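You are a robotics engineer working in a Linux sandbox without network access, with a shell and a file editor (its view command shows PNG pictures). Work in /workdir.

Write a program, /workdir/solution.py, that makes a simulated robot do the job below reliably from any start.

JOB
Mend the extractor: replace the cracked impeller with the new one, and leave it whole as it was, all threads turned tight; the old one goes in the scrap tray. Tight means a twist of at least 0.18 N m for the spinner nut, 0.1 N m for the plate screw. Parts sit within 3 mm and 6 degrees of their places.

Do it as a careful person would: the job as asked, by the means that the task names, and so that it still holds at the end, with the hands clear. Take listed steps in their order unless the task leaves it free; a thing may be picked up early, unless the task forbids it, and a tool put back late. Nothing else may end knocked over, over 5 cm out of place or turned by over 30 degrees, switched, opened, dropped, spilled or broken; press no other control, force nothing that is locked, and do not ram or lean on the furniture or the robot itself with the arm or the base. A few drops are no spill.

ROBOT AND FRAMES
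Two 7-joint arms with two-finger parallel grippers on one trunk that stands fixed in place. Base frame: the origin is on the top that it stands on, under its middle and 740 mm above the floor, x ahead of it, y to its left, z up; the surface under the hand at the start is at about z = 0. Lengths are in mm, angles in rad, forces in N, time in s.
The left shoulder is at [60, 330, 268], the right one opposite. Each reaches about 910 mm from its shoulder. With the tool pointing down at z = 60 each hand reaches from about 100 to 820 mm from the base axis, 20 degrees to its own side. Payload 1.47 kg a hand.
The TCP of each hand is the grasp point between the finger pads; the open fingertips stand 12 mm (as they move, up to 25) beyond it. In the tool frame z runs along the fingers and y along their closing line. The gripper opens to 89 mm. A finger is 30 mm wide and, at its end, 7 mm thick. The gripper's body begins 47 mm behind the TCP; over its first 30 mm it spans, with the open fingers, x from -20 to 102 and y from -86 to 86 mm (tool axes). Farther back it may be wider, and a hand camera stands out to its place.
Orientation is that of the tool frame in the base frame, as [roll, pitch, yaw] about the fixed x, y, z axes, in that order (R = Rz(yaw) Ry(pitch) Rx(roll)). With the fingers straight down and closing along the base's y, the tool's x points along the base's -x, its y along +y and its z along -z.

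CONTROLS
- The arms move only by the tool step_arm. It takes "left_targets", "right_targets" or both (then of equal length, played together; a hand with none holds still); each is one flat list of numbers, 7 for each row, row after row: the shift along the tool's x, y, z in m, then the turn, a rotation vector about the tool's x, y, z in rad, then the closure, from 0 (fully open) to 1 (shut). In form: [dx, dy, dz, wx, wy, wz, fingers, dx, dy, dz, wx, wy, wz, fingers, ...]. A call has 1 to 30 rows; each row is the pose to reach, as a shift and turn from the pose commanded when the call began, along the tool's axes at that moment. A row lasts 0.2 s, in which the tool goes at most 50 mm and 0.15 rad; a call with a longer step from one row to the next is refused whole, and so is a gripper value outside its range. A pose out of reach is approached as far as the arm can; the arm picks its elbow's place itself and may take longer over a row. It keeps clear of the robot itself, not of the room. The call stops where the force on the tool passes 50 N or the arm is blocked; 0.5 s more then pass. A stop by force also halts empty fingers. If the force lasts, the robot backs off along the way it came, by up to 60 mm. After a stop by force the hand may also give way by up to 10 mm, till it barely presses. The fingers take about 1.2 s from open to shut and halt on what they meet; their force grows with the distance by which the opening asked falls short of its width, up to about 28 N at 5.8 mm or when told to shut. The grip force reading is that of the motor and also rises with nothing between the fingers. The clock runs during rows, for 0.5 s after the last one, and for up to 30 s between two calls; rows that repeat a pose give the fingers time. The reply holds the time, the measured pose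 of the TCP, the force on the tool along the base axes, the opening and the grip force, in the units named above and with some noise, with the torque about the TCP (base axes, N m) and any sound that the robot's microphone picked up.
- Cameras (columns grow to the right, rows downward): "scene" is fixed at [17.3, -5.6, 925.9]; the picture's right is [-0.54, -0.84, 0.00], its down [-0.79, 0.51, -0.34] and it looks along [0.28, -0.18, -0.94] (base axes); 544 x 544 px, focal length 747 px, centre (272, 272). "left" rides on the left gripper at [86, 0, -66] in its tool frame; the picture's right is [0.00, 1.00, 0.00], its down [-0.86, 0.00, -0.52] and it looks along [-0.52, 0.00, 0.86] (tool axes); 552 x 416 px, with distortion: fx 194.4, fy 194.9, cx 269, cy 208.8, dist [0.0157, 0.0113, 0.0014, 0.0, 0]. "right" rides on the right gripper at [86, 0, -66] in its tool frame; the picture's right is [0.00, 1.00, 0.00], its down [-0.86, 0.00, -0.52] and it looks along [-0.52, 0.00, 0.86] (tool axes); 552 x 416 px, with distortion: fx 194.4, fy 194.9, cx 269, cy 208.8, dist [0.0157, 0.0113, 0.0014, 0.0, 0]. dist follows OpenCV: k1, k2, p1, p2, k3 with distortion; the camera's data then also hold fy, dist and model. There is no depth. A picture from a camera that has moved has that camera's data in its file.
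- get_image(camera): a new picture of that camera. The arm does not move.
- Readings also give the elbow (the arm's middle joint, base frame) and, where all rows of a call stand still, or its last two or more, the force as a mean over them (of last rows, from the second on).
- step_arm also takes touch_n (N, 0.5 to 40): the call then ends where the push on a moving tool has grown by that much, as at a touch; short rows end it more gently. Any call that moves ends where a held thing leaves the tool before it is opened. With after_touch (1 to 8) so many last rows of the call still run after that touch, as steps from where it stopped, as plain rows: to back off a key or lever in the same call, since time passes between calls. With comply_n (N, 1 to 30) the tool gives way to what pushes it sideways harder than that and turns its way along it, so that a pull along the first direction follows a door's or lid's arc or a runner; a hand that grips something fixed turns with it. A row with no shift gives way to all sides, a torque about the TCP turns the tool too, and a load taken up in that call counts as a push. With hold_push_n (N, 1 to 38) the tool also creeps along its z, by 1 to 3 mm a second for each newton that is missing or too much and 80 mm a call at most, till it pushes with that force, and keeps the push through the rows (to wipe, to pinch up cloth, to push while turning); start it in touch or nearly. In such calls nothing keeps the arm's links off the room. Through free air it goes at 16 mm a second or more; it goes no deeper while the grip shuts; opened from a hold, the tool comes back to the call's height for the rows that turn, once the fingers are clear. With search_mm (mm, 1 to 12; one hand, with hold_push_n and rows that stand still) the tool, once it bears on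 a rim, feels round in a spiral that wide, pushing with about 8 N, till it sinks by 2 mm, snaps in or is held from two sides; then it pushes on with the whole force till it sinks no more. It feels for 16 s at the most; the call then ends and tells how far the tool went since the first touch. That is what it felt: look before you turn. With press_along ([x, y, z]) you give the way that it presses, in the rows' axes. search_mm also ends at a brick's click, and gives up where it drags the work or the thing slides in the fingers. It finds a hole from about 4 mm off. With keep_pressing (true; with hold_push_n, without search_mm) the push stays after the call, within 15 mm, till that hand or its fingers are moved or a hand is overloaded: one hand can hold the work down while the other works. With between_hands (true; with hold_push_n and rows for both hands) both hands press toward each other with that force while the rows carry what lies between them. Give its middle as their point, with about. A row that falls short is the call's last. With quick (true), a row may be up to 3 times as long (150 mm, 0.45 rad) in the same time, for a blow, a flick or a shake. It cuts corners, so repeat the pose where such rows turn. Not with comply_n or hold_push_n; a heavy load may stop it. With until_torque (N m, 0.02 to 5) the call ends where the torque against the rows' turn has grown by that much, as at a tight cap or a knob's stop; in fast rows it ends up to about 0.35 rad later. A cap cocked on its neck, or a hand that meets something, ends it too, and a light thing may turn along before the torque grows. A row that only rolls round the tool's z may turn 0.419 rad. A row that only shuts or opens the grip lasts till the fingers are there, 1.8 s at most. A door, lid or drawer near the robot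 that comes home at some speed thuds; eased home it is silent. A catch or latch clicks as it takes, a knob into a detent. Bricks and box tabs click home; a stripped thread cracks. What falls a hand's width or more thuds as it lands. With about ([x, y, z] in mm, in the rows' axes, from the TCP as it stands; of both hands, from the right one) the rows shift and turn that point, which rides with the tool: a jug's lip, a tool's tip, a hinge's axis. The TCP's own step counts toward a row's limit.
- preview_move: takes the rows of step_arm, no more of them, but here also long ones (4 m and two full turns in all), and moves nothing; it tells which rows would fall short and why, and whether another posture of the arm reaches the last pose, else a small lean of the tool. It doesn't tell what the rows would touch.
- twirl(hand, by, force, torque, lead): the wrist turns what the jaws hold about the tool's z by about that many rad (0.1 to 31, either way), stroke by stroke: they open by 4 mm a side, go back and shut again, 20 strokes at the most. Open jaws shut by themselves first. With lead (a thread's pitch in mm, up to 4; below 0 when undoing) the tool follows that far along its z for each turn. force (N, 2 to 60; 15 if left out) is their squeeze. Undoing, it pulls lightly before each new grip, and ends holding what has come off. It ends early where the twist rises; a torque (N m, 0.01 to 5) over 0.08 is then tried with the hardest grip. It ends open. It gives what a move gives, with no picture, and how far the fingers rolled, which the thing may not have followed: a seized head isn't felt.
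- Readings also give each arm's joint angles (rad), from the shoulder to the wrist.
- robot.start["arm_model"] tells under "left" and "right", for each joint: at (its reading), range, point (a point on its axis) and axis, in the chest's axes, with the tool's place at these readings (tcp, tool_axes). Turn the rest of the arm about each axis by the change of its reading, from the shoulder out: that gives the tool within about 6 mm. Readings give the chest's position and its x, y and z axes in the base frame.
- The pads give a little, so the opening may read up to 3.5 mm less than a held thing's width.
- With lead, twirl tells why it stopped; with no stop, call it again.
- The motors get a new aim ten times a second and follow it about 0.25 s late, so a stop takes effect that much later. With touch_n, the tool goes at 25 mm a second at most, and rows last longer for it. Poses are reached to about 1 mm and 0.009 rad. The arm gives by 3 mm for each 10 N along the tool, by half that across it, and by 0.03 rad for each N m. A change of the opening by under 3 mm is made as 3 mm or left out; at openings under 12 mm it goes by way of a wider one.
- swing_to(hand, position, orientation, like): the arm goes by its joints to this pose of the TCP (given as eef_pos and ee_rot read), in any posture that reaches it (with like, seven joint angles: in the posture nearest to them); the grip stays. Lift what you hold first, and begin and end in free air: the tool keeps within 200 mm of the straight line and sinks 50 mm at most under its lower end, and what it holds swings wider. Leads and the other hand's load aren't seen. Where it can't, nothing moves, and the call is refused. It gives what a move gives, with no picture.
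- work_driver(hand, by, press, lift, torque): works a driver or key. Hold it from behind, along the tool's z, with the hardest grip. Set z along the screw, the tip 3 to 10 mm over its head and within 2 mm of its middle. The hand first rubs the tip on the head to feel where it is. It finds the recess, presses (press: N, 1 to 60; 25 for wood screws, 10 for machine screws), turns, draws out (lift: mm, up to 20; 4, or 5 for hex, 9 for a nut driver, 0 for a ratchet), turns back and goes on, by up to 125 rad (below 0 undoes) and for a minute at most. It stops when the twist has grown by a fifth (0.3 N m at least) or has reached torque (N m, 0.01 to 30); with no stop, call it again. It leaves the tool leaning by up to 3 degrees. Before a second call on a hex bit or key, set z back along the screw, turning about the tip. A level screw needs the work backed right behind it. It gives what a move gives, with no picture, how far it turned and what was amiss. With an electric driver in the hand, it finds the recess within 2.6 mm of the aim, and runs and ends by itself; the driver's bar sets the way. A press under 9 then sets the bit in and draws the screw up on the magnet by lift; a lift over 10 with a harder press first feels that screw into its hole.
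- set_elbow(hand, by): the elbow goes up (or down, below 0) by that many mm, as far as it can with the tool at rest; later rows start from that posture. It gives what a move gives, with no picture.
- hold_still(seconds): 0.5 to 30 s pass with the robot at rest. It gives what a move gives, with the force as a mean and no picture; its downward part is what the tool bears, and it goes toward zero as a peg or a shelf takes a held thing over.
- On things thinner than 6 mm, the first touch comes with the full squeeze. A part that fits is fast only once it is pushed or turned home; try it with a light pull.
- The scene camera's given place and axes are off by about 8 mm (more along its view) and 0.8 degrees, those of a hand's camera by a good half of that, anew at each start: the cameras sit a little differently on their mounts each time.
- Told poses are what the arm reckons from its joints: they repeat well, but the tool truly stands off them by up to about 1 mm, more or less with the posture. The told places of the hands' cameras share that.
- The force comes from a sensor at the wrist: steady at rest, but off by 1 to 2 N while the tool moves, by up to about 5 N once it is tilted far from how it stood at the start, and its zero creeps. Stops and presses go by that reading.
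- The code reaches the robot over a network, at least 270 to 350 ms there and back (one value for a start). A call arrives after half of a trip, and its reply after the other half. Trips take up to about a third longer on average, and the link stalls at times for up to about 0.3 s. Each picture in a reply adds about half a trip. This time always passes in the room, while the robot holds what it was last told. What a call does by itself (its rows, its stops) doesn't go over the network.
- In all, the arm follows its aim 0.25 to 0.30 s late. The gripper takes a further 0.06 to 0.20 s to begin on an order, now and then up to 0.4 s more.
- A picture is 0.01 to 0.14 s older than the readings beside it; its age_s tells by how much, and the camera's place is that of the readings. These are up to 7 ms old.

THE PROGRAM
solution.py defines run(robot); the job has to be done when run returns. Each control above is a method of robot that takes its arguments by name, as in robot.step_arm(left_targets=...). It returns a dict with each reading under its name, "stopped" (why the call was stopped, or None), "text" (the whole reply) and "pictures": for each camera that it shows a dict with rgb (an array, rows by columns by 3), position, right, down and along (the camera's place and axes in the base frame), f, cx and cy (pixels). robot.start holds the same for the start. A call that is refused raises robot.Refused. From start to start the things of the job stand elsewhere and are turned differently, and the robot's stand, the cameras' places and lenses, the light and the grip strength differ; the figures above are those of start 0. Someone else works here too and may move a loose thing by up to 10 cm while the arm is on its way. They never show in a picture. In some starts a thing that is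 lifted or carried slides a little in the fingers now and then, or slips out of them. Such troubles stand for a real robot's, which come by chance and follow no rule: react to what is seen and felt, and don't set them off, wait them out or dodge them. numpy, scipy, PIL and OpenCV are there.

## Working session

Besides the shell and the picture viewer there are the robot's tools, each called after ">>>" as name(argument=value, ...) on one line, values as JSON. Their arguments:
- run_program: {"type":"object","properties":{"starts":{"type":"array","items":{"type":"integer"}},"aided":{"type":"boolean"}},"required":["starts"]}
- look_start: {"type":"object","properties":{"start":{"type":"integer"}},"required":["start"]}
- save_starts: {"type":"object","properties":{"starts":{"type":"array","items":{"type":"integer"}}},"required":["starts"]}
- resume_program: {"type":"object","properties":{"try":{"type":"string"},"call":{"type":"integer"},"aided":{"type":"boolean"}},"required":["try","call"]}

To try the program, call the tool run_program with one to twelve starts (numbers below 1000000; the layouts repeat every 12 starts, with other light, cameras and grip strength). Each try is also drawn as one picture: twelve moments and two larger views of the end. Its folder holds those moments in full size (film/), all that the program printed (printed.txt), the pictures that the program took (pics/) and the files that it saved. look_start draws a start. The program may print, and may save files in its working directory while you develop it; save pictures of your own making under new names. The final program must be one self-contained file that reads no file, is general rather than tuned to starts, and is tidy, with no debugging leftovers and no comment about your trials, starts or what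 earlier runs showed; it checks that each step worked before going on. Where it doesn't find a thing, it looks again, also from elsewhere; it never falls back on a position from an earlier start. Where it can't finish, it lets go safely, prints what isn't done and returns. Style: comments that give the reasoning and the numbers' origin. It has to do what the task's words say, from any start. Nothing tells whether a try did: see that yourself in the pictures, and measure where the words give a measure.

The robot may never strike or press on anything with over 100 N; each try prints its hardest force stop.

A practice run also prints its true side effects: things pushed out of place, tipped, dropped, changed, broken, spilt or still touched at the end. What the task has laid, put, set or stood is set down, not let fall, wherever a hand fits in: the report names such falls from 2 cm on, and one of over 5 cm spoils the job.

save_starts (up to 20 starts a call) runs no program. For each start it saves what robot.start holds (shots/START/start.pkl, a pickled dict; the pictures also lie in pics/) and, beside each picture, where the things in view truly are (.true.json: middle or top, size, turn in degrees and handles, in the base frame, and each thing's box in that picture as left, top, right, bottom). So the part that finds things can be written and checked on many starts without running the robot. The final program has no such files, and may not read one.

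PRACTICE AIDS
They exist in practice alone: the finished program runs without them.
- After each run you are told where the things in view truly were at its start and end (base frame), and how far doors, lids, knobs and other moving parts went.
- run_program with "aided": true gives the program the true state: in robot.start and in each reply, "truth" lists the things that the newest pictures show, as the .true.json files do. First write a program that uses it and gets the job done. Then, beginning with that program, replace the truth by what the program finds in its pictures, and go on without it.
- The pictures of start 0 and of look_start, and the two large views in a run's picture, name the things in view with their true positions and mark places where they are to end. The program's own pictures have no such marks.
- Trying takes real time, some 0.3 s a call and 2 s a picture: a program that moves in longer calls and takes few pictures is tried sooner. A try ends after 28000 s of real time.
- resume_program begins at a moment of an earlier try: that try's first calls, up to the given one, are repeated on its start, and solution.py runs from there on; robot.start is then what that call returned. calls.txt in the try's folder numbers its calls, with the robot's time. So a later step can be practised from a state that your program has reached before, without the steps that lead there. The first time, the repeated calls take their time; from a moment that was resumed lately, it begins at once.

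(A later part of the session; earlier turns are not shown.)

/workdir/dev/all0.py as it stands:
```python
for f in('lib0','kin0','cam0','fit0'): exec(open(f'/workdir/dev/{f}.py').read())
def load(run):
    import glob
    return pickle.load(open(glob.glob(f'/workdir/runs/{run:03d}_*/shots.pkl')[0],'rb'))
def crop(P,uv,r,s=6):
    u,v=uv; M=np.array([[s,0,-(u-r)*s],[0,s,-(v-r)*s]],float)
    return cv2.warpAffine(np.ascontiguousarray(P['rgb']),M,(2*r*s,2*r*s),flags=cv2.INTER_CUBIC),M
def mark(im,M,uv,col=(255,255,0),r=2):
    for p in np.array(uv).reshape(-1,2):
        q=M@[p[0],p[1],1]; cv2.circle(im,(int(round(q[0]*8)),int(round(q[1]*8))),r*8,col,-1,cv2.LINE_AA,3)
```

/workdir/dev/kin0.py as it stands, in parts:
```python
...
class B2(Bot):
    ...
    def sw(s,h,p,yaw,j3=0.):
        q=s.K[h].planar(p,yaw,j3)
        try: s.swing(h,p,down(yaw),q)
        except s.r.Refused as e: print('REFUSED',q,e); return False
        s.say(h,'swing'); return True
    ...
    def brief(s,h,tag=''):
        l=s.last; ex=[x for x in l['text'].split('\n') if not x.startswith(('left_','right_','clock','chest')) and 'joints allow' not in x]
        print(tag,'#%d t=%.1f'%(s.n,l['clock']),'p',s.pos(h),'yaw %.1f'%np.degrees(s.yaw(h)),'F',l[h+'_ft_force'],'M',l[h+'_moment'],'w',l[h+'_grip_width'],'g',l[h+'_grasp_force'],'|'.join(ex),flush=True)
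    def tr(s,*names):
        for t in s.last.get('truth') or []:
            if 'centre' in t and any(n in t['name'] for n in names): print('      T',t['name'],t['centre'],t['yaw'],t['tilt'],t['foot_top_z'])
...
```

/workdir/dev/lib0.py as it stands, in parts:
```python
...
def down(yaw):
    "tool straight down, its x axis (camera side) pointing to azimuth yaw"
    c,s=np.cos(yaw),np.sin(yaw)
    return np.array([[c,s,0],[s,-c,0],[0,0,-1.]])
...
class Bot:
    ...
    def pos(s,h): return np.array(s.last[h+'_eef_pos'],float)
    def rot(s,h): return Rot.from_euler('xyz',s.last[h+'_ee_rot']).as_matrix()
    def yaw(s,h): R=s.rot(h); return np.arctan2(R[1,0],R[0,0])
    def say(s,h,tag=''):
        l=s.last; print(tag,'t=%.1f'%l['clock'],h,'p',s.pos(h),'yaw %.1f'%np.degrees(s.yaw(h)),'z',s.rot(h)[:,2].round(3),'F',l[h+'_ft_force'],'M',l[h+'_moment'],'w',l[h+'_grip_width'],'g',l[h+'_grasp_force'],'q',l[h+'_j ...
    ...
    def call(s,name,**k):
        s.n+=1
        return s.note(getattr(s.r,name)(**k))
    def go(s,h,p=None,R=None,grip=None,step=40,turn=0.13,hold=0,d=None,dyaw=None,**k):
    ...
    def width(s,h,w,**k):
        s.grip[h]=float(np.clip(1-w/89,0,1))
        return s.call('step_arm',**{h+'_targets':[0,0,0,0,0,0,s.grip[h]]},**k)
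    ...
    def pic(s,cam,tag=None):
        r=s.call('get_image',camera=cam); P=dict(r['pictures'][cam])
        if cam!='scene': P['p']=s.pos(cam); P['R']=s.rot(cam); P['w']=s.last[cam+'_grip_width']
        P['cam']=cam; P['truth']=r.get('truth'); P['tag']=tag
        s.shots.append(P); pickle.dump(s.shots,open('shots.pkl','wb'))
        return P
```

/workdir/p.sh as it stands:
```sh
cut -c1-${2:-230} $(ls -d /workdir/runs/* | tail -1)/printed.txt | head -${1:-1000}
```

>>> resume_program(try="024_start6", call=439, aided=true)

```text
start 6: the program ran to its end; ended at 1039 s after 118 calls; force stops 0; side effects: xf housing is still touched; xf nut is still touched; picture: runs/025_start6/film.png
truly, at the start (base frame, mm): fan housing middle [185.0, -31.0, 31.0], turned -36.0 degrees; new impeller middle [210.0, 236.0, 17.0], turned -102.0 degrees; inlet plate middle [175.0, -45.0, 59.0], turned -36.0 degrees; plate screw middle [225.0, -81.0, 51.0], turned -36.0 degrees; fan grille middle [175.0, -45.0, 73.0], turned -36.0 degrees; cracked impeller middle [175.0, -45.0, 29.0], turned -36.0 degrees; scrap tray top [270.0, -271.0, 4.0], turned -83.0 degrees; cross screwdriver middle [198.0, -421.0, 114.0], turned -98.0 degrees; fan leaflet middle [495.0, -136.0, 133.0], turned -89.0 degrees; scrap tray middle [270.0, -271.0, 15.0], turned -83.0 degrees; screwdriver stand middle [170.0, -449.0, 43.0], turned -93.0 degrees
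truly, at the end (base frame, mm): fan housing middle [188.0, -41.0, 31.0], turned -44.0 degrees; new impeller middle [176.0, -53.0, 29.0], turned -114.0 degrees; inlet plate middle [331.0, 420.0, 7.0], turned 25.0 degrees; spinner nut middle [176.0, -54.0, 52.0], turned 4.0 degrees; plate screw middle [276.0, 394.0, 9.0], turned 9.0 degrees; plate screw middle [386.0, 446.0, 9.0], turned -112.0 degrees; fan grille middle [380.0, 201.0, 16.0], turned 0.0 degrees; cracked impeller middle [270.0, -271.0, 21.0], turned -82.0 degrees; scrap tray middle [270.0, -271.0, 15.0], turned -83.0 degrees; fan leaflet middle [495.0, -136.0, 133.0], turned -89.0 degrees; screwdriver stand middle [169.0, -449.0, 43.0], turned -93.0 degrees
aw 154.47 Mz 0.046 [0.12, 0.06, -0.01, -0.03, 0.09]
      T fan housing [187.0, -41.0, 31.0] -43.0 0 [0.0, 62.0]
      T spinner nut [176.0, -53.0, 52.0] 18.0 0 [42.0, 62.0]
tighten yaw 153.50 Mz 0.008 [0.13, -0.04, 0.01, -0.09, 0.03]
tighten yaw 152.12 Mz 0.050 [0.11, 0.06, 0.05, 0.08, -0.05]
      T fan housing [187.0, -41.0, 31.0] -43.0 0 [0.0, 62.0]
      T spinner nut [175.0, -54.0, 52.0] 16.0 0 [42.0, 62.0]
tighten yaw 151.09 Mz 0.046 [0.12, 0.08, 0.01, 0.05, -0.03]
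tighten yaw 150.11 Mz 0.046 [0.2, 0.08, -0.02, 0.0, -0.03]
      T fan housing [188.0, -41.0, 31.0] -44.0 0 [0.0, 62.0]
      T spinner nut [176.0, -53.0, 52.0] 14.0 0 [42.0, 62.0]
 #50 t=973.4 p [265.1   8.3  44.6] yaw 46.1 F [0.5, 0.3, -0.1] M [-0.06, 0.1, -0.03] w 88.8 g 0.1 
 #51 t=975.5 p [264.8   8.7  44.5] yaw 45.9 F [-2.2, 1.7, 1.6] M [-0.06, 0.06, -0.07] w 70.0 g 27.1 
held yaw 150.11 Mz -0.052 [-0.08, -0.11, 0.0, 0.06, -0.13]
tighten yaw 148.05 Mz 0.087 [0.29, 0.01, 0.0, 0.05]
tighten yaw 146.56 Mz 0.133 [0.23, 0.03, 0.2, 0.07]
      T fan housing [188.0, -41.0, 31.0] -44.0 0 [0.0, 62.0]
      T spinner nut [176.0, -54.0, 52.0] 12.0 0 [42.0, 62.0]
tighten yaw 144.90 Mz 0.190 [0.33, 0.13, 0.09, 0.21]
tighten yaw 143.41 Mz 0.188 [0.26, 0.03, 0.23, 0.23]
      T fan housing [188.0, -41.0, 31.0] -44.0 0 [0.0, 62.0]
      T spinner nut [176.0, -54.0, 52.0] 10.0 0 [42.0, 62.0]
tighten yaw 141.52 Mz 0.203 [0.42, 0.1, 0.32, -0.03]
tighten yaw 139.92 Mz 0.200 [0.29, 0.28, 0.13, 0.1]
      T fan housing [188.0, -41.0, 31.0] -44.0 0 [0.0, 62.0]
      T spinner nut [176.0, -53.0, 52.0] 7.0 0 [42.0, 62.0]
tighten yaw 138.03 Mz 0.268 [0.44, 0.39, 0.02, 0.22]
tighten yaw 136.31 Mz 0.255 [0.48, 0.17, 0.27, 0.1]
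      T fan housing [188.0, -41.0, 31.0] -45.0 0 [0.0, 62.0]
      T spinner nut [176.0, -53.0, 52.0] 5.0 0 [42.0, 62.0]
tighten yaw 134.70 Mz 0.470 [0.54, 0.44, 0.48, 0.42]
tighten yaw 132.81 Mz 0.218 [0.43, 0.22, 0.05, 0.17]
      T fan housing [188.0, -41.0, 31.0] -44.0 0 [0.0, 62.0]
      T spinner nut [176.0, -54.0, 52.0] 4.0 0 [42.0, 62.0]
tighten yaw 131.09 Mz 0.185 [0.28, 0.25, 0.01, 0.2]
tighten yaw 129.37 Mz 0.253 [0.4, 0.28, 0.2, 0.13]
      T fan housing [189.0, -41.0, 31.0] -44.0 0 [0.0, 62.0]
      T spinner nut [177.0, -54.0, 52.0] 4.0 0 [42.0, 62.0]
tighten yaw 127.37 Mz 0.238 [0.35, 0.28, 0.19, 0.13]
tighten yaw 125.88 Mz 0.072 [0.13, 0.0, 0.11, 0.05]
      T fan housing [189.0, -41.0, 31.0] -44.0 0 [0.0, 62.0]
      T spinner nut [177.0, -54.0, 52.0] 4.0 0 [42.0, 62.0]
```

```bash
cd /workdir; ./p.sh 100 230
```

```text
start yaw 159.00 Mz 0.014 [0.04, 0.09, -0.1, -0.03, 0.07]
tighten yaw 158.02 Mz 0.008 [0.11, 0.07, -0.1, -0.03, -0.01]
tighten yaw 156.99 Mz 0.074 [0.1, 0.11, -0.02, 0.07, 0.11]
      T fan housing [187.0, -41.0, 31.0] -42.0 0 [0.0, 62.0]
      T spinner nut [176.0, -54.0, 52.0] 20.0 0 [42.0, 62.0]
tighten yaw 155.50 Mz 0.028 [0.1, -0.03, -0.05, 0.01, 0.11]
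tighten yaw 154.47 Mz 0.046 [0.12, 0.06, -0.01, -0.03, 0.09]
      T fan housing [187.0, -41.0, 31.0] -43.0 0 [0.0, 62.0]
      T spinner nut [176.0, -53.0, 52.0] 18.0 0 [42.0, 62.0]
tighten yaw 153.50 Mz 0.008 [0.13, -0.04, 0.01, -0.09, 0.03]
tighten yaw 152.12 Mz 0.050 [0.11, 0.06, 0.05, 0.08, -0.05]
      T fan housing [187.0, -41.0, 31.0] -43.0 0 [0.0, 62.0]
      T spinner nut [175.0, -54.0, 52.0] 16.0 0 [42.0, 62.0]
tighten yaw 151.09 Mz 0.046 [0.12, 0.08, 0.01, 0.05, -0.03]
tighten yaw 150.11 Mz 0.046 [0.2, 0.08, -0.02, 0.0, -0.03]
      T fan housing [188.0, -41.0, 31.0] -44.0 0 [0.0, 62.0]
      T spinner nut [176.0, -53.0, 52.0] 14.0 0 [42.0, 62.0]
 #50 t=973.4 p [265.1   8.3  44.6] yaw 46.1 F [0.5, 0.3, -0.1] M [-0.06, 0.1, -0.03] w 88.8 g 0.1 
 #51 t=975.5 p [264.8   8.7  44.5] yaw 45.9 F [-2.2, 1.7, 1.6] M [-0.06, 0.06, -0.07] w 70.0 g 27.1 
held yaw 150.11 Mz -0.052 [-0.08, -0.11, 0.0, 0.06, -0.13]
tighten yaw 148.05 Mz 0.087 [0.29, 0.01, 0.0, 0.05]
tighten yaw 146.56 Mz 0.133 [0.23, 0.03, 0.2, 0.07]
      T fan housing [188.0, -41.0, 31.0] -44.0 0 [0.0, 62.0]
      T spinner nut [176.0, -54.0, 52.0] 12.0 0 [42.0, 62.0]
tighten yaw 144.90 Mz 0.190 [0.33, 0.13, 0.09, 0.21]
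tighten yaw 143.41 Mz 0.188 [0.26, 0.03, 0.23, 0.23]
      T fan housing [188.0, -41.0, 31.0] -44.0 0 [0.0, 62.0]
      T spinner nut [176.0, -54.0, 52.0] 10.0 0 [42.0, 62.0]
tighten yaw 141.52 Mz 0.203 [0.42, 0.1, 0.32, -0.03]
tighten yaw 139.92 Mz 0.200 [0.29, 0.28, 0.13, 0.1]
      T fan housing [188.0, -41.0, 31.0] -44.0 0 [0.0, 62.0]
      T spinner nut [176.0, -53.0, 52.0] 7.0 0 [42.0, 62.0]
tighten yaw 138.03 Mz 0.268 [0.44, 0.39, 0.02, 0.22]
tighten yaw 136.31 Mz 0.255 [0.48, 0.17, 0.27, 0.1]
      T fan housing [188.0, -41.0, 31.0] -45.0 0 [0.0, 62.0]
      T spinner nut [176.0, -53.0, 52.0] 5.0 0 [42.0, 62.0]
tighten yaw 134.70 Mz 0.470 [0.54, 0.44, 0.48, 0.42]
tighten yaw 132.81 Mz 0.218 [0.43, 0.22, 0.05, 0.17]
      T fan housing [188.0, -41.0, 31.0] -44.0 0 [0.0, 62.0]
      T spinner nut [176.0, -54.0, 52.0] 4.0 0 [42.0, 62.0]
tighten yaw 131.09 Mz 0.185 [0.28, 0.25, 0.01, 0.2]
tighten yaw 129.37 Mz 0.253 [0.4, 0.28, 0.2, 0.13]
      T fan housing [189.0, -41.0, 31.0] -44.0 0 [0.0, 62.0]
      T spinner nut [177.0, -54.0, 52.0] 4.0 0 [42.0, 62.0]
tighten yaw 127.37 Mz 0.238 [0.35, 0.28, 0.19, 0.13]
tighten yaw 125.88 Mz 0.072 [0.13, 0.0, 0.11, 0.05]
      T fan housing [189.0, -41.0, 31.0] -44.0 0 [0.0, 62.0]
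      T spinner nut [177.0, -54.0, 52.0] 4.0 0 [42.0, 62.0]
```

```bash
cd /workdir; tail -1 runs/025*/calls.txt; cat > dev/e19.py <<'E'
def run(robot):
    b=B2(robot); R='right'; L='left'; b.grip[R]=1.; b.grip[L]=1.
    D=np.radians
    def rows(lst,tag='',**k):
        out=[]; Rm=b.rot(L)
        for d in lst: out+=list(Rm.T@np.array(d[:3],float)/1000)+[0,0,-d[3],1]
        t=time.time(); b.call('step_arm',left_targets=[float(x) for x in out],**k); b.brief(L,tag+' rt %.1f'%(time.time()-t))
    b.width(R,42); b.go(R,d=[0,0,80],step=15); b.width(L,89); b.go(L,d=-100*b.rot(L)[:,2]); 
    b.sw(R,[330,-380,280],0.)
    c=np.array([176.6,-53.7]); Y=D(-89.3)
    b.go(L,[*c,160],down(Y)); 
    for k,(dx,dy,dz,dy_) in enumerate(((0,0,120,0),(30,0,130,.6),(-10,30,110,1.2),(0,0,90,0))):
        b.go(L,[c[0]+dx,c[1]+dy,dz],down(Y+dy_),hold=1); b.pic(L)
    b.tr('hous')
    b.go(L,[*c,150]); b.go(L,[331,420,120],down(D(-20))); b.pic(L); b.go(L,[331,420,40],step=15); b.go(L,[331,420,20.5],step=4,hold=1); b.width(L,0); b.brief(L)
    b.go(L,d=[0,0,16],step=2); b.go(L,d=[0,0,70],step=10); b.pic(L); b.tr('plate')
    b.go(L,[260,200,106],down(D(-55)),step=20);b.go(L,[*c,106],down(Y),step=20); b.say(L)
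    for off in ((0,0,0),(1.5,0,0),(0,-2.5,0),(0,0,1.5),(2,2,-2)):
        print('OFF',off)
        for k in range(2): b.go(L,[*(c+off[:2]),96],down(Y+D(off[2])),step=5,hold=1)
        b.go(L,[*(c+off[:2]),85],down(Y+D(off[2])),step=2); b.pic(L); b.tr('plate','hous')
        rows([(0,0,0,0)]*10,'press',hold_push_n=4); b.pic(L); b.tr('plate','hous')
        b.go(L,[*b.pos(L)[:2],96],step=2)
E
cat dev/lib0.py dev/kin0.py dev/e19.py > solution.py
```

```text
557 1038.5 s get_image
```

>>> resume_program(try="025_start6", call=557, aided=true)

```text
start 6: the program ran to its end; ended at 1139 s after 60 calls; force stops 0; side effects: xf plate is still touched; picture: runs/026_start6/film.png
truly, at the start (base frame, mm): fan housing middle [185.0, -31.0, 31.0], turned -36.0 degrees; new impeller middle [210.0, 236.0, 17.0], turned -102.0 degrees; inlet plate middle [175.0, -45.0, 59.0], turned -36.0 degrees; plate screw middle [225.0, -81.0, 51.0], turned -36.0 degrees; fan grille middle [175.0, -45.0, 73.0], turned -36.0 degrees; cracked impeller middle [175.0, -45.0, 29.0], turned -36.0 degrees; scrap tray top [270.0, -271.0, 4.0], turned -83.0 degrees; cross screwdriver middle [198.0, -421.0, 114.0], turned -98.0 degrees; fan leaflet middle [495.0, -136.0, 133.0], turned -89.0 degrees; scrap tray middle [270.0, -271.0, 15.0], turned -83.0 degrees; screwdriver stand middle [170.0, -449.0, 43.0], turned -93.0 degrees
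truly, at the end (base frame, mm): fan housing middle [188.0, -40.0, 31.0], turned -44.0 degrees; new impeller middle [176.0, -52.0, 29.0], turned -113.0 degrees; inlet plate middle [179.0, -52.0, 82.0], turned -46.0 degrees; spinner nut middle [176.0, -53.0, 52.0], turned 5.0 degrees; plate screw middle [136.0, -7.0, 74.0], turned -66.0 degrees; plate screw middle [220.0, -95.0, 74.0], turned 172.0 degrees; fan grille middle [380.0, 201.0, 16.0], turned 0.0 degrees; cracked impeller middle [270.0, -271.0, 21.0], turned -82.0 degrees; scrap tray top [270.0, -271.0, 4.0], turned -83.0 degrees; cross screwdriver middle [198.0, -421.0, 114.0], turned -79.0 degrees; scrap tray middle [270.0, -271.0, 15.0], turned -83.0 degrees; screwdriver stand middle [169.0, -449.0, 43.0], turned -93.0 degrees; fan leaflet middle [495.0, -136.0, 133.0], turned -89.0 degrees
.0]
OFF (1.5, 0, 0)
      T fan housing [188.0, -40.0, 31.0] -44.0 0 [0.0, 62.0]
      T inlet plate [178.0, -54.0, 72.0] -44.0 2 [62.0, 82.0]
      T plate screw [135.0, -11.0, 65.0] -60.0 2 [56.0, 74.0]
      T plate screw [221.0, -96.0, 63.0] 173.0 2 [54.0, 72.0]
press rt 5.2 #37 t=1104.9 p [178.  -54.4  82. ] yaw -89.2 F [-0.1, 0.4, 3.0] M [-0.13, -0.11, 0.02] w 82.0 g 27.6 
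      T fan housing [188.0, -40.0, 31.0] -44.0 0 [0.0, 62.0]
      T inlet plate [178.0, -54.0, 69.0] -44.0 0 [61.0, 77.0]
      T plate screw [133.0, -11.0, 61.0] -60.0 6 [51.0, 71.0]
      T plate screw [221.0, -96.0, 61.0] 173.0 0 [52.0, 70.0]
OFF (0, -2.5, 0)
      T fan housing [188.0, -40.0, 31.0] -44.0 0 [0.0, 62.0]
      T inlet plate [177.0, -56.0, 72.0] -44.0 0 [64.0, 80.0]
      T plate screw [131.0, -13.0, 64.0] -61.0 0 [55.0, 73.0]
      T plate screw [219.0, -97.0, 64.0] 173.0 0 [55.0, 73.0]
press rt 4.7 #44 t=1115.2 p [177.3 -55.9  81.7] yaw -89.6 F [2.4, 1.2, 3.2] M [-0.13, -0.19, -0.08] w 82.0 g 26.9 
      T fan housing [188.0, -40.0, 31.0] -44.0 0 [0.0, 62.0]
      T inlet plate [177.0, -55.0, 68.0] -44.0 1 [60.0, 77.0]
      T plate screw [133.0, -12.0, 60.0] -63.0 4 [50.0, 69.0]
      T plate screw [220.0, -97.0, 61.0] 173.0 2 [52.0, 70.0]
OFF (0, 0, 1.5)
      T fan housing [188.0, -40.0, 31.0] -44.0 0 [0.0, 62.0]
      T inlet plate [177.0, -53.0, 72.0] -42.0 1 [63.0, 80.0]
      T plate screw [131.0, -11.0, 63.0] -62.0 1 [54.0, 72.0]
      T plate screw [221.0, -94.0, 64.0] 175.0 1 [55.0, 73.0]
press rt 4.9 #51 t=1125.6 p [177.1 -54.1  81.6] yaw -88.1 F [1.2, 0.4, 3.1] M [-0.13, 0.1, -0.14] w 82.0 g 27.4 
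      T fan housing [188.0, -40.0, 31.0] -44.0 0 [0.0, 62.0]
      T inlet plate [177.0, -54.0, 69.0] -43.0 1 [60.0, 77.0]
      T plate screw [132.0, -11.0, 60.0] -62.0 1 [51.0, 69.0]
      T plate screw [221.0, -95.0, 61.0] 175.0 1 [52.0, 70.0]
OFF (2, 2, -2)
      T fan housing [188.0, -40.0, 31.0] -44.0 0 [0.0, 62.0]
      T inlet plate [178.0, -52.0, 71.0] -46.0 1 [63.0, 80.0]
      T plate screw [135.0, -6.0, 62.0] -66.0 1 [53.0, 72.0]
      T plate screw [219.0, -95.0, 64.0] 172.0 1 [54.0, 73.0]
press rt 5.2 #58 t=1136.2 p [178.2 -52.3  82.5] yaw -91.5 F [-0.2, 1.2, 3.4] M [-0.06, 0.03, -0.06] w 82.0 g 27.2 
      T fan housing [188.0, -40.0, 31.0] -44.0 0 [0.0, 62.0]
      T inlet plate [178.0, -52.0, 69.0] -46.0 0 [62.0, 77.0]
      T plate screw [135.0, -7.0, 61.0] -66.0 0 [52.0, 70.0]
      T plate screw [220.0, -95.0, 61.0] 172.0 0 [52.0, 70.0]
```

```bash
cd /workdir; ./p.sh 100 200
```

```text
swing t=1048.0 right p [ 329.8 -380.7  280.4] yaw 0.1 z [-0.  0. -1.] F [0.1, 0.8, 0.5] M [-0.13, -0.01, -0.01] w 41.5 g 0.0 q [-0.171, -0.714, -0.014, 2.498, -0.005, 1.36, -0.182] stop None
      T fan housing [189.0, -42.0, 31.0] -44.0 0 [0.0, 62.0]
 #20 t=1074.0 p [331.  419.5  20.4] yaw -20.0 F [-0.1, 0.5, 1.6] M [0.13, 0.01, -0.02] w 82.0 g 26.8 
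      T inlet plate [330.0, 420.0, 93.0] 25.0 0 [86.0, 100.0]
      T plate screw [276.0, 395.0, 85.0] 9.0 0 [76.0, 94.0]
      T plate screw [386.0, 447.0, 85.0] -112.0 0 [76.0, 94.0]
 t=1085.8 left p [176.9 -53.1 104.5] yaw -89.2 z [-0. -0. -1.] F [0.4, 0.6, -0.5] M [-0.11, 0.05, -0.03] w 82.0 g 27.4 q [0.866, -0.033, 0.408, 2.47, 0.023, 0.702, -0.3] stop None
OFF (0, 0, 0)
      T fan housing [189.0, -42.0, 31.0] -44.0 0 [0.0, 62.0]
      T inlet plate [176.0, -54.0, 72.0] -44.0 0 [64.0, 79.0]
      T plate screw [133.0, -11.0, 63.0] -60.0 0 [54.0, 72.0]
      T plate screw [221.0, -96.0, 63.0] 179.0 0 [54.0, 73.0]
press rt 4.2 #30 t=1093.7 p [176.4 -54.2  73.8] yaw -89.2 F [0.5, -0.2, -0.5] M [-0.03, 0.05, -0.05] w 82.0 g 27.1 
      T fan housing [189.0, -42.0, 31.0] -44.0 0 [0.0, 62.0]
      T inlet plate [176.0, -54.0, 61.0] -44.0 0 [53.0, 69.0]
      T plate screw [133.0, -11.0, 57.0] -60.0 0 [48.0, 66.0]
      T plate screw [221.0, -96.0, 57.0] 179.0 0 [48.0, 66.0]
OFF (1.5, 0, 0)
      T fan housing [188.0, -40.0, 31.0] -44.0 0 [0.0, 62.0]
      T inlet plate [178.0, -54.0, 72.0] -44.0 2 [62.0, 82.0]
      T plate screw [135.0, -11.0, 65.0] -60.0 2 [56.0, 74.0]
      T plate screw [221.0, -96.0, 63.0] 173.0 2 [54.0, 72.0]
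press rt 5.2 #37 t=1104.9 p [178.  -54.4  82. ] yaw -89.2 F [-0.1, 0.4, 3.0] M [-0.13, -0.11, 0.02] w 82.0 g 27.6 
      T fan housing [188.0, -40.0, 31.0] -44.0 0 [0.0, 62.0]
      T inlet plate [178.0, -54.0, 69.0] -44.0 0 [61.0, 77.0]
      T plate screw [133.0, -11.0, 61.0] -60.0 6 [51.0, 71.0]
      T plate screw [221.0, -96.0, 61.0] 173.0 0 [52.0, 70.0]
OFF (0, -2.5, 0)
      T fan housing [188.0, -40.0, 31.0] -44.0 0 [0.0, 62.0]
      T inlet plate [177.0, -56.0, 72.0] -44.0 0 [64.0, 80.0]
      T plate screw [131.0, -13.0, 64.0] -61.0 0 [55.0, 73.0]
      T plate screw [219.0, -97.0, 64.0] 173.0 0 [55.0, 73.0]
press rt 4.7 #44 t=1115.2 p [177.3 -55.9  81.7] yaw -89.6 F [2.4, 1.2, 3.2] M [-0.13, -0.19, -0.08] w 82.0 g 26.9 
      T fan housing [188.0, -40.0, 31.0] -44.0 0 [0.0, 62.0]
      T inlet plate [177.0, -55.0, 68.0] -44.0 1 [60.0, 77.0]
      T plate screw [133.0, -12.0, 60.0] -63.0 4 [50.0, 69.0]
      T plate screw [220.0, -97.0, 61.0] 173.0 2 [52.0, 70.0]
OFF (0, 0, 1.5)
      T fan housing [188.0, -40.0, 31.0] -44.0 0 [0.0, 62.0]
      T inlet plate [177.0, -53.0, 72.0] -42.0 1 [63.0, 80.0]
      T plate screw [131.0, -11.0, 63.0] -62.0 1 [54.0, 72.0]
      T plate screw [221.0, -94.0, 64.0] 175.0 1 [55.0, 73.0]
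press rt 4.9 #51 t=1125.6 p [177.1 -54.1  81.6] yaw -88.1 F [1.2, 0.4, 3.1] M [-0.13, 0.1, -0.14] w 82.0 g 27.4 
      T fan housing [188.0, -40.0, 31.0] -44.0 0 [0.0, 62.0]
      T inlet plate [177.0, -54.0, 69.0] -43.0 1 [60.0, 77.0]
      T plate screw [132.0, -11.0, 60.0] -62.0 1 [51.0, 69.0]
      T plate screw [221.0, -95.0, 61.0] 175.0 1 [52.0, 70.0]
OFF (2, 2, -2)
      T fan housing [188.0, -40.0, 31.0] -44.0 0 [0.0, 62.0]
      T inlet plate [178.0, -52.0, 71.0] -46.0 1 [63.0, 80.0]
      T plate screw [135.0, -6.0, 62.0] -66.0 1 [53.0, 72.0]
      T plate screw [219.0, -95.0, 64.0] 172.0 1 [54.0, 73.0]
press rt 5.2 #58 t=1136.2 p [178.2 -52.3  82.5] yaw -91.5 F [-0.2, 1.2, 3.4] M [-0.06, 0.03, -0.06] w 82.0 g 27.2 
      T fan housing [188.0, -40.0, 31.0] -44.0 0 [0.0, 62.0]
      T inlet plate [178.0, -52.0, 69.0] -46.0 0 [62.0, 77.0]
      T plate screw [135.0, -7.0, 61.0] -66.0 0 [52.0, 70.0]
      T plate screw [220.0, -95.0, 61.0] 172.0 0 [52.0, 70.0]
```

```bash
cd /workdir; tail -1 runs/026*/calls.txt; cat > dev/e20.py <<'E'
def run(robot):
    b=B2(robot); R='right'; L='left'; b.grip[R]=1-42/89; b.grip[L]=1.
    D=np.radians
    def rows(lst,tag='',**k):
        out=[]; Rm=b.rot(L)
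        for d in lst: out+=list(Rm.T@np.array(d[:3],float)/1000)+[0,0,-d[3],1]
        t=time.time(); b.call('step_arm',left_targets=[float(x) for x in out],**k); b.brief(L,tag+' rt %.1f'%(time.time()-t))
    c=np.array([176.2,-52.3]); Y=D(-89.3)
    for off in ((1.2,.7,.7),(-1,1,-.7)):
        print('OFF',off)
        for k in range(2): b.go(L,[*(c+off[:2]),96],down(Y+D(off[2])),step=5,hold=1)
        b.go(L,[*(c+off[:2]),85],down(Y+D(off[2])),step=2); b.pic(L); b.tr('plate','hous')
        rows([(0,0,0,0)]*5,'press',hold_push_n=3)
        for r in (1,1.5,2,2.5):
            if b.pos(L)[2]<78: break
            a=np.linspace(0,2*np.pi,17)
            rows([(r*np.cos(x),r*np.sin(x),0,D(r*.8)*np.sin(3*x)) for x in a]+[(0,0,0,0)],'circle %.1f'%r,hold_push_n=3)
        rows([(0,0,0,0)]*5,'press',hold_push_n=4)
        b.pic(L); b.tr('plate','hous')
        if off[0]>0: b.go(L,[*b.pos(L)[:2],96],step=2)
        t=[t for t in b.last['truth'] if t['name']=='inlet plate'][0]; c=np.array(t['centre'][:2])
    b.width(L,89); b.go(L,d=[0,0,60],step=8); b.pic(L); b.tr('plate','hous')
    b.go(L,[300,350,280],down(0.))
    y=D(-3); p=np.array([197.8,-417.7])
    b.sw(R,[*p,290],y); b.width(R,60); b.go(R,[*p,184],down(y),step=10,hold=1); b.width(R,0); b.brief(R)
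    b.go(R,d=[0,0,100],step=5); b.brief(R); b.pic(R); b.tr('driver')
    b.go(R,[250,-250,284],down(D(30))); b.go(R,[220,-95,260],down(D(120))); b.pic(R); b.tr('driver','plate screw')
E
cat dev/lib0.py dev/kin0.py dev/e20.py > solution.py
```

```text
617 1138.9 s step_arm
```

>>> resume_program(try="026_start6", call=617, aided=true)

```text
start 6: the program ran to its end; ended at 1201 s after 31 calls; force stops 0; side effects: xf driver is still touched; picture: runs/027_start6/film.png
truly, at the start (base frame, mm): fan housing middle [185.0, -31.0, 31.0], turned -36.0 degrees; new impeller middle [210.0, 236.0, 17.0], turned -102.0 degrees; inlet plate middle [175.0, -45.0, 59.0], turned -36.0 degrees; plate screw middle [225.0, -81.0, 51.0], turned -36.0 degrees; fan grille middle [175.0, -45.0, 73.0], turned -36.0 degrees; cracked impeller middle [175.0, -45.0, 29.0], turned -36.0 degrees; scrap tray top [270.0, -271.0, 4.0], turned -83.0 degrees; cross screwdriver middle [198.0, -421.0, 114.0], turned -98.0 degrees; fan leaflet middle [495.0, -136.0, 133.0], turned -89.0 degrees; scrap tray middle [270.0, -271.0, 15.0], turned -83.0 degrees; screwdriver stand middle [170.0, -449.0, 43.0], turned -93.0 degrees
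truly, at the end (base frame, mm): fan housing middle [189.0, -39.0, 31.0], turned -45.0 degrees; new impeller middle [177.0, -51.0, 29.0], turned -114.0 degrees; inlet plate middle [177.0, -51.0, 59.0], turned -45.0 degrees; spinner nut middle [177.0, -51.0, 52.0], turned 4.0 degrees; plate screw middle [134.0, -8.0, 57.0], turned -44.0 degrees; plate screw middle [221.0, -94.0, 57.0], turned -113.0 degrees; fan grille middle [380.0, 201.0, 16.0], turned 0.0 degrees; cracked impeller middle [270.0, -271.0, 21.0], turned -82.0 degrees; scrap tray top [270.0, -271.0, 4.0], turned -83.0 degrees; cross screwdriver middle [223.0, -94.0, 191.0], turned 47.0 degrees; scrap tray middle [270.0, -271.0, 15.0], turned -83.0 degrees; fan leaflet middle [495.0, -136.0, 133.0], turned -89.0 degrees; screwdriver stand middle [169.0, -449.0, 43.0], turned -93.0 degrees
.4 #6 t=1149.9 p [177.6 -52.4  77.4] yaw -88.5 F [-0.1, -0.6, -0.2] M [-0.09, -0.04, -0.12] w 82.0 g 27.5 
press rt 3.2 #7 t=1151.7 p [177.5 -52.6  72.9] yaw -88.4 F [-0.2, 0.4, 0.7] M [-0.1, -0.04, -0.05] w 82.0 g 27.3 
      T fan housing [189.0, -40.0, 31.0] -44.0 0 [0.0, 62.0]
      T inlet plate [178.0, -52.0, 60.0] -43.0 0 [52.0, 67.0]
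      T plate screw [133.0, -10.0, 57.0] -64.0 0 [48.0, 66.0]
      T plate screw [222.0, -94.0, 57.0] -117.0 0 [48.0, 66.0]
OFF (-1, 1, -0.7)
      T fan housing [190.0, -38.0, 31.0] -43.0 0 [0.0, 62.0]
      T inlet plate [177.0, -51.0, 71.0] -44.0 1 [62.0, 80.0]
      T plate screw [133.0, -8.0, 63.0] -65.0 1 [54.0, 73.0]
      T plate screw [220.0, -92.0, 62.0] -118.0 1 [53.0, 71.0]
press rt 3.8 #14 t=1162.0 p [177.  -51.3  82. ] yaw -89.6 F [-0.8, 1.4, 3.7] M [-0.14, 0.05, -0.01] w 82.0 g 27.1 
circle 1.0 rt 9.4 #15 t=1166.4 p [177.5 -51.7  82.2] yaw -89.6 F [2.0, -0.5, 3.2] M [-0.04, 0.06, 0.14] w 82.0 g 27.2 
circle 1.5 rt 9.7 #16 t=1170.8 p [177.4 -51.   75.4] yaw -90.0 F [1.4, -1.9, 0.3] M [-0.08, 0.0, -0.12] w 82.0 g 26.6 
press rt 4.2 #17 t=1172.6 p [177.1 -51.2  72.3] yaw -89.9 F [-0.8, 1.4, 5.0] M [-0.11, 0.26, -0.12] w 82.0 g 27.2 
      T fan housing [189.0, -39.0, 31.0] -45.0 0 [0.0, 62.0]
      T inlet plate [177.0, -51.0, 59.0] -45.0 0 [52.0, 67.0]
      T plate screw [134.0, -8.0, 57.0] -44.0 0 [48.0, 66.0]
      T plate screw [221.0, -94.0, 57.0] -113.0 0 [48.0, 66.0]
      T fan housing [189.0, -39.0, 31.0] -45.0 0 [0.0, 62.0]
      T inlet plate [177.0, -51.0, 59.0] -45.0 0 [52.0, 67.0]
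      T plate screw [134.0, -8.0, 57.0] -44.0 0 [48.0, 66.0]
      T plate screw [221.0, -94.0, 57.0] -113.0 0 [48.0, 66.0]
swing t=1182.9 right p [ 197.7 -417.5  290.3] yaw -3.0 z [ 0.  0. -1.] F [0.3, 0.8, 0.2] M [-0.1, 0.02, -0.01] w 41.5 g 0.0 q [-0.539, -1.164, -0.014, 2.655, -0.012, 1.649, -0.494] stop None
 #26 t=1189.3 p [ 198.1 -417.6  183.6] yaw -3.0 F [0.1, 0.6, 0.4] M [-0.06, -0.01, -0.01] w 29.2 g 28.1 
 #27 t=1194.4 p [ 197.4 -418.1  283.4] yaw -3.0 F [0.3, 0.6, -0.7] M [-0.06, 0.01, -0.01] w 29.2 g 27.6 
      T cross screwdriver [198.0, -422.0, 214.0] -79.0 87 [111.0, 317.0]
      T screwdriver stand [169.0, -449.0, 43.0] -93.0 0 [0.0, 85.0]
      T plate screw [134.0, -8.0, 57.0] -44.0 0 [48.0, 66.0]
      T plate screw [221.0, -94.0, 57.0] -113.0 0 [48.0, 66.0]
      T cross screwdriver [223.0, -93.0, 191.0] 47.0 87 [88.0, 294.0]
      T screwdriver stand [169.0, -449.0, 43.0] -93.0 0 [0.0, 85.0]
```

```bash
cd /workdir; ./p.sh 100 200; python3 - <<'E'
exec(open('/workdir/dev/all0.py').read())
S=load(27)
for P in S[-2:]:
    print(P['p'],[ (t['centre'],t['handles'],t['foot_top_z']) for t in P['truth'] if t['name']=='cross screwdriver'])
E
```

```text
OFF (1.2, 0.7, 0.7)
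      T fan housing [188.0, -40.0, 31.0] -44.0 0 [0.0, 62.0]
      T inlet plate [178.0, -52.0, 71.0] -43.0 0 [63.0, 79.0]
      T plate screw [133.0, -9.0, 63.0] -63.0 0 [54.0, 73.0]
      T plate screw [221.0, -93.0, 63.0] 174.0 0 [54.0, 72.0]
press rt 2.9 #5 t=1145.5 p [178.1 -52.4  82.4] yaw -88.8 F [0.5, 0.0, 1.4] M [-0.05, -0.19, -0.07] w 82.0 g 27.2 
circle 1.0 rt 9.4 #6 t=1149.9 p [177.6 -52.4  77.4] yaw -88.5 F [-0.1, -0.6, -0.2] M [-0.09, -0.04, -0.12] w 82.0 g 27.5 
press rt 3.2 #7 t=1151.7 p [177.5 -52.6  72.9] yaw -88.4 F [-0.2, 0.4, 0.7] M [-0.1, -0.04, -0.05] w 82.0 g 27.3 
      T fan housing [189.0, -40.0, 31.0] -44.0 0 [0.0, 62.0]
      T inlet plate [178.0, -52.0, 60.0] -43.0 0 [52.0, 67.0]
      T plate screw [133.0, -10.0, 57.0] -64.0 0 [48.0, 66.0]
      T plate screw [222.0, -94.0, 57.0] -117.0 0 [48.0, 66.0]
OFF (-1, 1, -0.7)
      T fan housing [190.0, -38.0, 31.0] -43.0 0 [0.0, 62.0]
      T inlet plate [177.0, -51.0, 71.0] -44.0 1 [62.0, 80.0]
      T plate screw [133.0, -8.0, 63.0] -65.0 1 [54.0, 73.0]
      T plate screw [220.0, -92.0, 62.0] -118.0 1 [53.0, 71.0]
press rt 3.8 #14 t=1162.0 p [177.  -51.3  82. ] yaw -89.6 F [-0.8, 1.4, 3.7] M [-0.14, 0.05, -0.01] w 82.0 g 27.1 
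circle 1.0 rt 9.4 #15 t=1166.4 p [177.5 -51.7  82.2] yaw -89.6 F [2.0, -0.5, 3.2] M [-0.04, 0.06, 0.14] w 82.0 g 27.2 
circle 1.5 rt 9.7 #16 t=1170.8 p [177.4 -51.   75.4] yaw -90.0 F [1.4, -1.9, 0.3] M [-0.08, 0.0, -0.12] w 82.0 g 26.6 
press rt 4.2 #17 t=1172.6 p [177.1 -51.2  72.3] yaw -89.9 F [-0.8, 1.4, 5.0] M [-0.11, 0.26, -0.12] w 82.0 g 27.2 
      T fan housing [189.0, -39.0, 31.0] -45.0 0 [0.0, 62.0]
      T inlet plate [177.0, -51.0, 59.0] -45.0 0 [52.0, 67.0]
      T plate screw [134.0, -8.0, 57.0] -44.0 0 [48.0, 66.0]
      T plate screw [221.0, -94.0, 57.0] -113.0 0 [48.0, 66.0]
      T fan housing [189.0, -39.0, 31.0] -45.0 0 [0.0, 62.0]
      T inlet plate [177.0, -51.0, 59.0] -45.0 0 [52.0, 67.0]
      T plate screw [134.0, -8.0, 57.0] -44.0 0 [48.0, 66.0]
      T plate screw [221.0, -94.0, 57.0] -113.0 0 [48.0, 66.0]
swing t=1182.9 right p [ 197.7 -417.5  290.3] yaw -3.0 z [ 0.  0. -1.] F [0.3, 0.8, 0.2] M [-0.1, 0.02, -0.01] w 41.5 g 0.0 q [-0.539, -1.164, -0.014, 2.655, -0.012, 1.649, -0.494] stop None
 #26 t=1189.3 p [ 198.1 -417.6  183.6] yaw -3.0 F [0.1, 0.6, 0.4] M [-0.06, -0.01, -0.01] w 29.2 g 28.1 
 #27 t=1194.4 p [ 197.4 -418.1  283.4] yaw -3.0 F [0.3, 0.6, -0.7] M [-0.06, 0.01, -0.01] w 29.2 g 27.6 
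      T cross screwdriver [198.0, -422.0, 214.0] -79.0 87 [111.0, 317.0]
      T screwdriver stand [169.0, -449.0, 43.0] -93.0 0 [0.0, 85.0]
      T plate screw [134.0, -8.0, 57.0] -44.0 0 [48.0, 66.0]
      T plate screw [221.0, -94.0, 57.0] -113.0 0 [48.0, 66.0]
      T cross screwdriver [223.0, -93.0, 191.0] 47.0 87 [88.0, 294.0]
      T screwdriver stand [169.0, -449.0, 43.0] -93.0 0 [0.0, 85.0]
[ 197.4 -418.1  283.4] [([198.0, -422.0, 214.0], [[197.0, -418.0, 271.0]], [111.0, 317.0])]
[220.2 -95.4 260.6] [([223.0, -93.0, 191.0], [[221.0, -96.0, 247.0]], [88.0, 294.0])]
```

```bash
cd /workdir; tail -1 runs/027*/calls.txt; cat > dev/e21.py <<'E'
def run(robot):
    b=B2(robot); R='right'; b.grip[R]=1.; D=np.radians
    def rows(lst,tag='',**k):
        out=[]
        for dz,w in lst: out+=[0,0,dz/1000,0,0,w,1.]
        t=time.time(); b.call('step_arm',right_targets=[float(x) for x in out],**k); b.brief(R,tag+' rt %.1f'%(time.time()-t))
    def sc():
        b.pic(R); t=min([t for t in b.last['truth'] if t['name']=='plate screw'],key=lambda t:abs(t['centre'][0]-221)); print('     screw',t['centre'],t['yaw'],t['tilt'],t['foot_top_z']); return t
    for k in range(2): b.go(R,[220.7,-94.2,242],down(D(170)),step=5,hold=1)
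    b.brief(R); sc()
    rows([(0,0)]*5,'press',hold_push_n=6); t=sc()
    A=1.5*np.pi; a=A/12
    for k in range(12):
        if t['foot_top_z'][0]>43: rows([(0,0)]+[(0,a*i) for i in range(1,13)]+[(0,A)],'turn',hold_push_n=7,until_torque=.06)
        else:
            for j in range(2):
                rows([(0,0)]+[(0,A/2*i/24) for i in range(1,25)],'slow',hold_push_n=7,until_torque=.06)
                if b.last['stopped']: break
        st=b.last['stopped']; t=sc()
        if st and t['foot_top_z'][0]<=42: break
        back=D((170-np.degrees(b.yaw(R)))%360); back=np.round(back/(np.pi/2))*np.pi/2; m=max(1,int(np.ceil(back/.4)))
        rows([(-3.5,0),(-7,0)]+[(-7,-back*i/m) for i in range(1,m+1)]+[(-7,-back),(-3,-back)],'back')
    for k in range(14):
        rows([(0,.05),(0,.05),(0,.05)],'step',hold_push_n=10)
        if k%2: sc(); b.tr('hous')
E
cat dev/lib0.py dev/kin0.py dev/e21.py > solution.py
```

```text
648 1200.3 s get_image
```

>>> resume_program(try="027_start6", call=648, aided=true)

```text
start 6: the program ran to its end; ended at 1311 s after 53 calls; force stops 0; side effects: xf driver is still touched; picture: runs/028_start6/film.png
truly, at the start (base frame, mm): fan housing middle [185.0, -31.0, 31.0], turned -36.0 degrees; new impeller middle [210.0, 236.0, 17.0], turned -102.0 degrees; inlet plate middle [175.0, -45.0, 59.0], turned -36.0 degrees; plate screw middle [225.0, -81.0, 51.0], turned -36.0 degrees; fan grille middle [175.0, -45.0, 73.0], turned -36.0 degrees; cracked impeller middle [175.0, -45.0, 29.0], turned -36.0 degrees; scrap tray top [270.0, -271.0, 4.0], turned -83.0 degrees; cross screwdriver middle [198.0, -421.0, 114.0], turned -98.0 degrees; fan leaflet middle [495.0, -136.0, 133.0], turned -89.0 degrees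; scrap tray middle [270.0, -271.0, 15.0], turned -83.0 degrees; screwdriver stand middle [170.0, -449.0, 43.0], turned -93.0 degrees
truly, at the end (base frame, mm): fan housing middle [189.0, -39.0, 31.0], turned -45.0 degrees; new impeller middle [177.0, -51.0, 29.0], turned -114.0 degrees; inlet plate middle [177.0, -51.0, 59.0], turned -45.0 degrees; spinner nut middle [177.0, -51.0, 52.0], turned 4.0 degrees; plate screw middle [134.0, -8.0, 57.0], turned -44.0 degrees; plate screw middle [220.0, -95.0, 51.0], turned -151.0 degrees; fan grille middle [380.0, 201.0, 16.0], turned 0.0 degrees; cracked impeller middle [270.0, -271.0, 21.0], turned -82.0 degrees; scrap tray top [270.0, -271.0, 4.0], turned -83.0 degrees; cross screwdriver middle [225.0, -93.0, 159.0], turned 18.0 degrees; scrap tray middle [270.0, -271.0, 15.0], turned -83.0 degrees; fan leaflet middle [495.0, -136.0, 133.0], turned -89.0 degrees; screwdriver stand middle [169.0, -449.0, 43.0], turned -93.0 degrees
sked; the commanded pose is now the measured one
     screw [220.0, -95.0, 51.0] -117.0 0 [42.0, 60.0]
step rt 3.5 #33 t=1289.6 p [221.4 -93.1 226.2] yaw 140.9 F [-0.9, -1.1, 9.6] M [-0.43, 0.2, 0.02] w 29.2 g 27.5 
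step rt 3.2 #34 t=1291.0 p [221.6 -93.4 226.2] yaw 138.0 F [-0.7, -1.5, 8.5] M [-0.5, 0.29, 0.08] w 29.2 g 28.5 
     screw [220.0, -95.0, 51.0] -118.0 0 [42.0, 60.0]
      T fan housing [189.0, -39.0, 31.0] -45.0 0 [0.0, 62.0]
step rt 3.6 #36 t=1292.8 p [221.9 -93.3 226.2] yaw 135.5 F [-0.6, -0.5, 9.4] M [-0.31, 0.18, 0.09] w 29.2 g 27.2 
step rt 3.2 #37 t=1294.2 p [221.2 -93.2 226.2] yaw 132.7 F [-0.7, -1.3, 10.0] M [-0.47, 0.27, 0.13] w 29.2 g 28.3 
     screw [220.0, -95.0, 51.0] -123.0 0 [42.0, 60.0]
      T fan housing [189.0, -39.0, 31.0] -45.0 0 [0.0, 62.0]
step rt 3.6 #39 t=1296.1 p [221.5 -93.1 226.2] yaw 129.8 F [-0.6, -0.6, 9.5] M [-0.26, 0.2, 0.16] w 29.2 g 28.4 
step rt 3.2 #40 t=1297.5 p [221.7 -93.  226.2] yaw 127.1 F [-0.5, -0.6, 9.7] M [-0.35, 0.18, 0.19] w 29.2 g 27.3 
     screw [220.0, -95.0, 51.0] -129.0 0 [42.0, 60.0]
      T fan housing [189.0, -39.0, 31.0] -45.0 0 [0.0, 62.0]
step rt 3.5 #42 t=1299.3 p [221.5 -93.2 226.2] yaw 124.1 F [-0.6, -1.0, 9.5] M [-0.34, 0.16, 0.22] w 29.2 g 28.0 
step rt 3.5 #43 t=1300.8 p [221.7 -93.  226.2] yaw 121.5 F [-0.5, -0.5, 9.4] M [-0.27, 0.21, 0.22] w 29.2 g 28.2 
     screw [220.0, -95.0, 51.0] -134.0 0 [42.0, 60.0]
      T fan housing [189.0, -39.0, 31.0] -45.0 0 [0.0, 62.0]
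step rt 3.6 #45 t=1302.6 p [221.9 -93.  226.1] yaw 118.4 F [-0.6, -0.5, 9.4] M [-0.3, 0.21, 0.24] w 29.2 g 28.0 
step rt 3.3 #46 t=1304.0 p [221.7 -93.6 226.1] yaw 115.8 F [-0.8, -0.8, 7.9] M [-0.38, 0.15, 0.25] w 29.2 g 28.1 
     screw [220.0, -95.0, 51.0] -140.0 0 [42.0, 60.0]
      T fan housing [189.0, -39.0, 31.0] -45.0 0 [0.0, 62.0]
step rt 3.6 #48 t=1305.8 p [221.9 -93.4 226.1] yaw 112.8 F [-0.1, -0.5, 9.4] M [-0.32, 0.23, 0.3] w 29.2 g 27.5 
step rt 3.4 #49 t=1307.2 p [221.8 -93.1 226.1] yaw 110.3 F [-0.3, -0.6, 9.4] M [-0.32, 0.15, 0.37] w 29.2 g 28.1 
     screw [220.0, -95.0, 51.0] -145.0 0 [42.0, 60.0]
      T fan housing [189.0, -39.0, 31.0] -45.0 0 [0.0, 62.0]
step rt 3.5 #51 t=1309.1 p [221.9 -92.9 226.1] yaw 107.6 F [-0.4, -0.4, 9.7] M [-0.32, 0.2, 0.43] w 29.2 g 28.6 
step rt 3.8 #52 t=1310.7 p [221.4 -93.5 226.1] yaw 104.7 F [-1.4, -1.5, 10.3] M [-0.39, 0.25, 0.43] w 29.2 g 27.6 
     screw [220.0, -95.0, 51.0] -151.0 0 [42.0, 60.0]
      T fan housing [189.0, -39.0, 31.0] -45.0 0 [0.0, 62.0]
```

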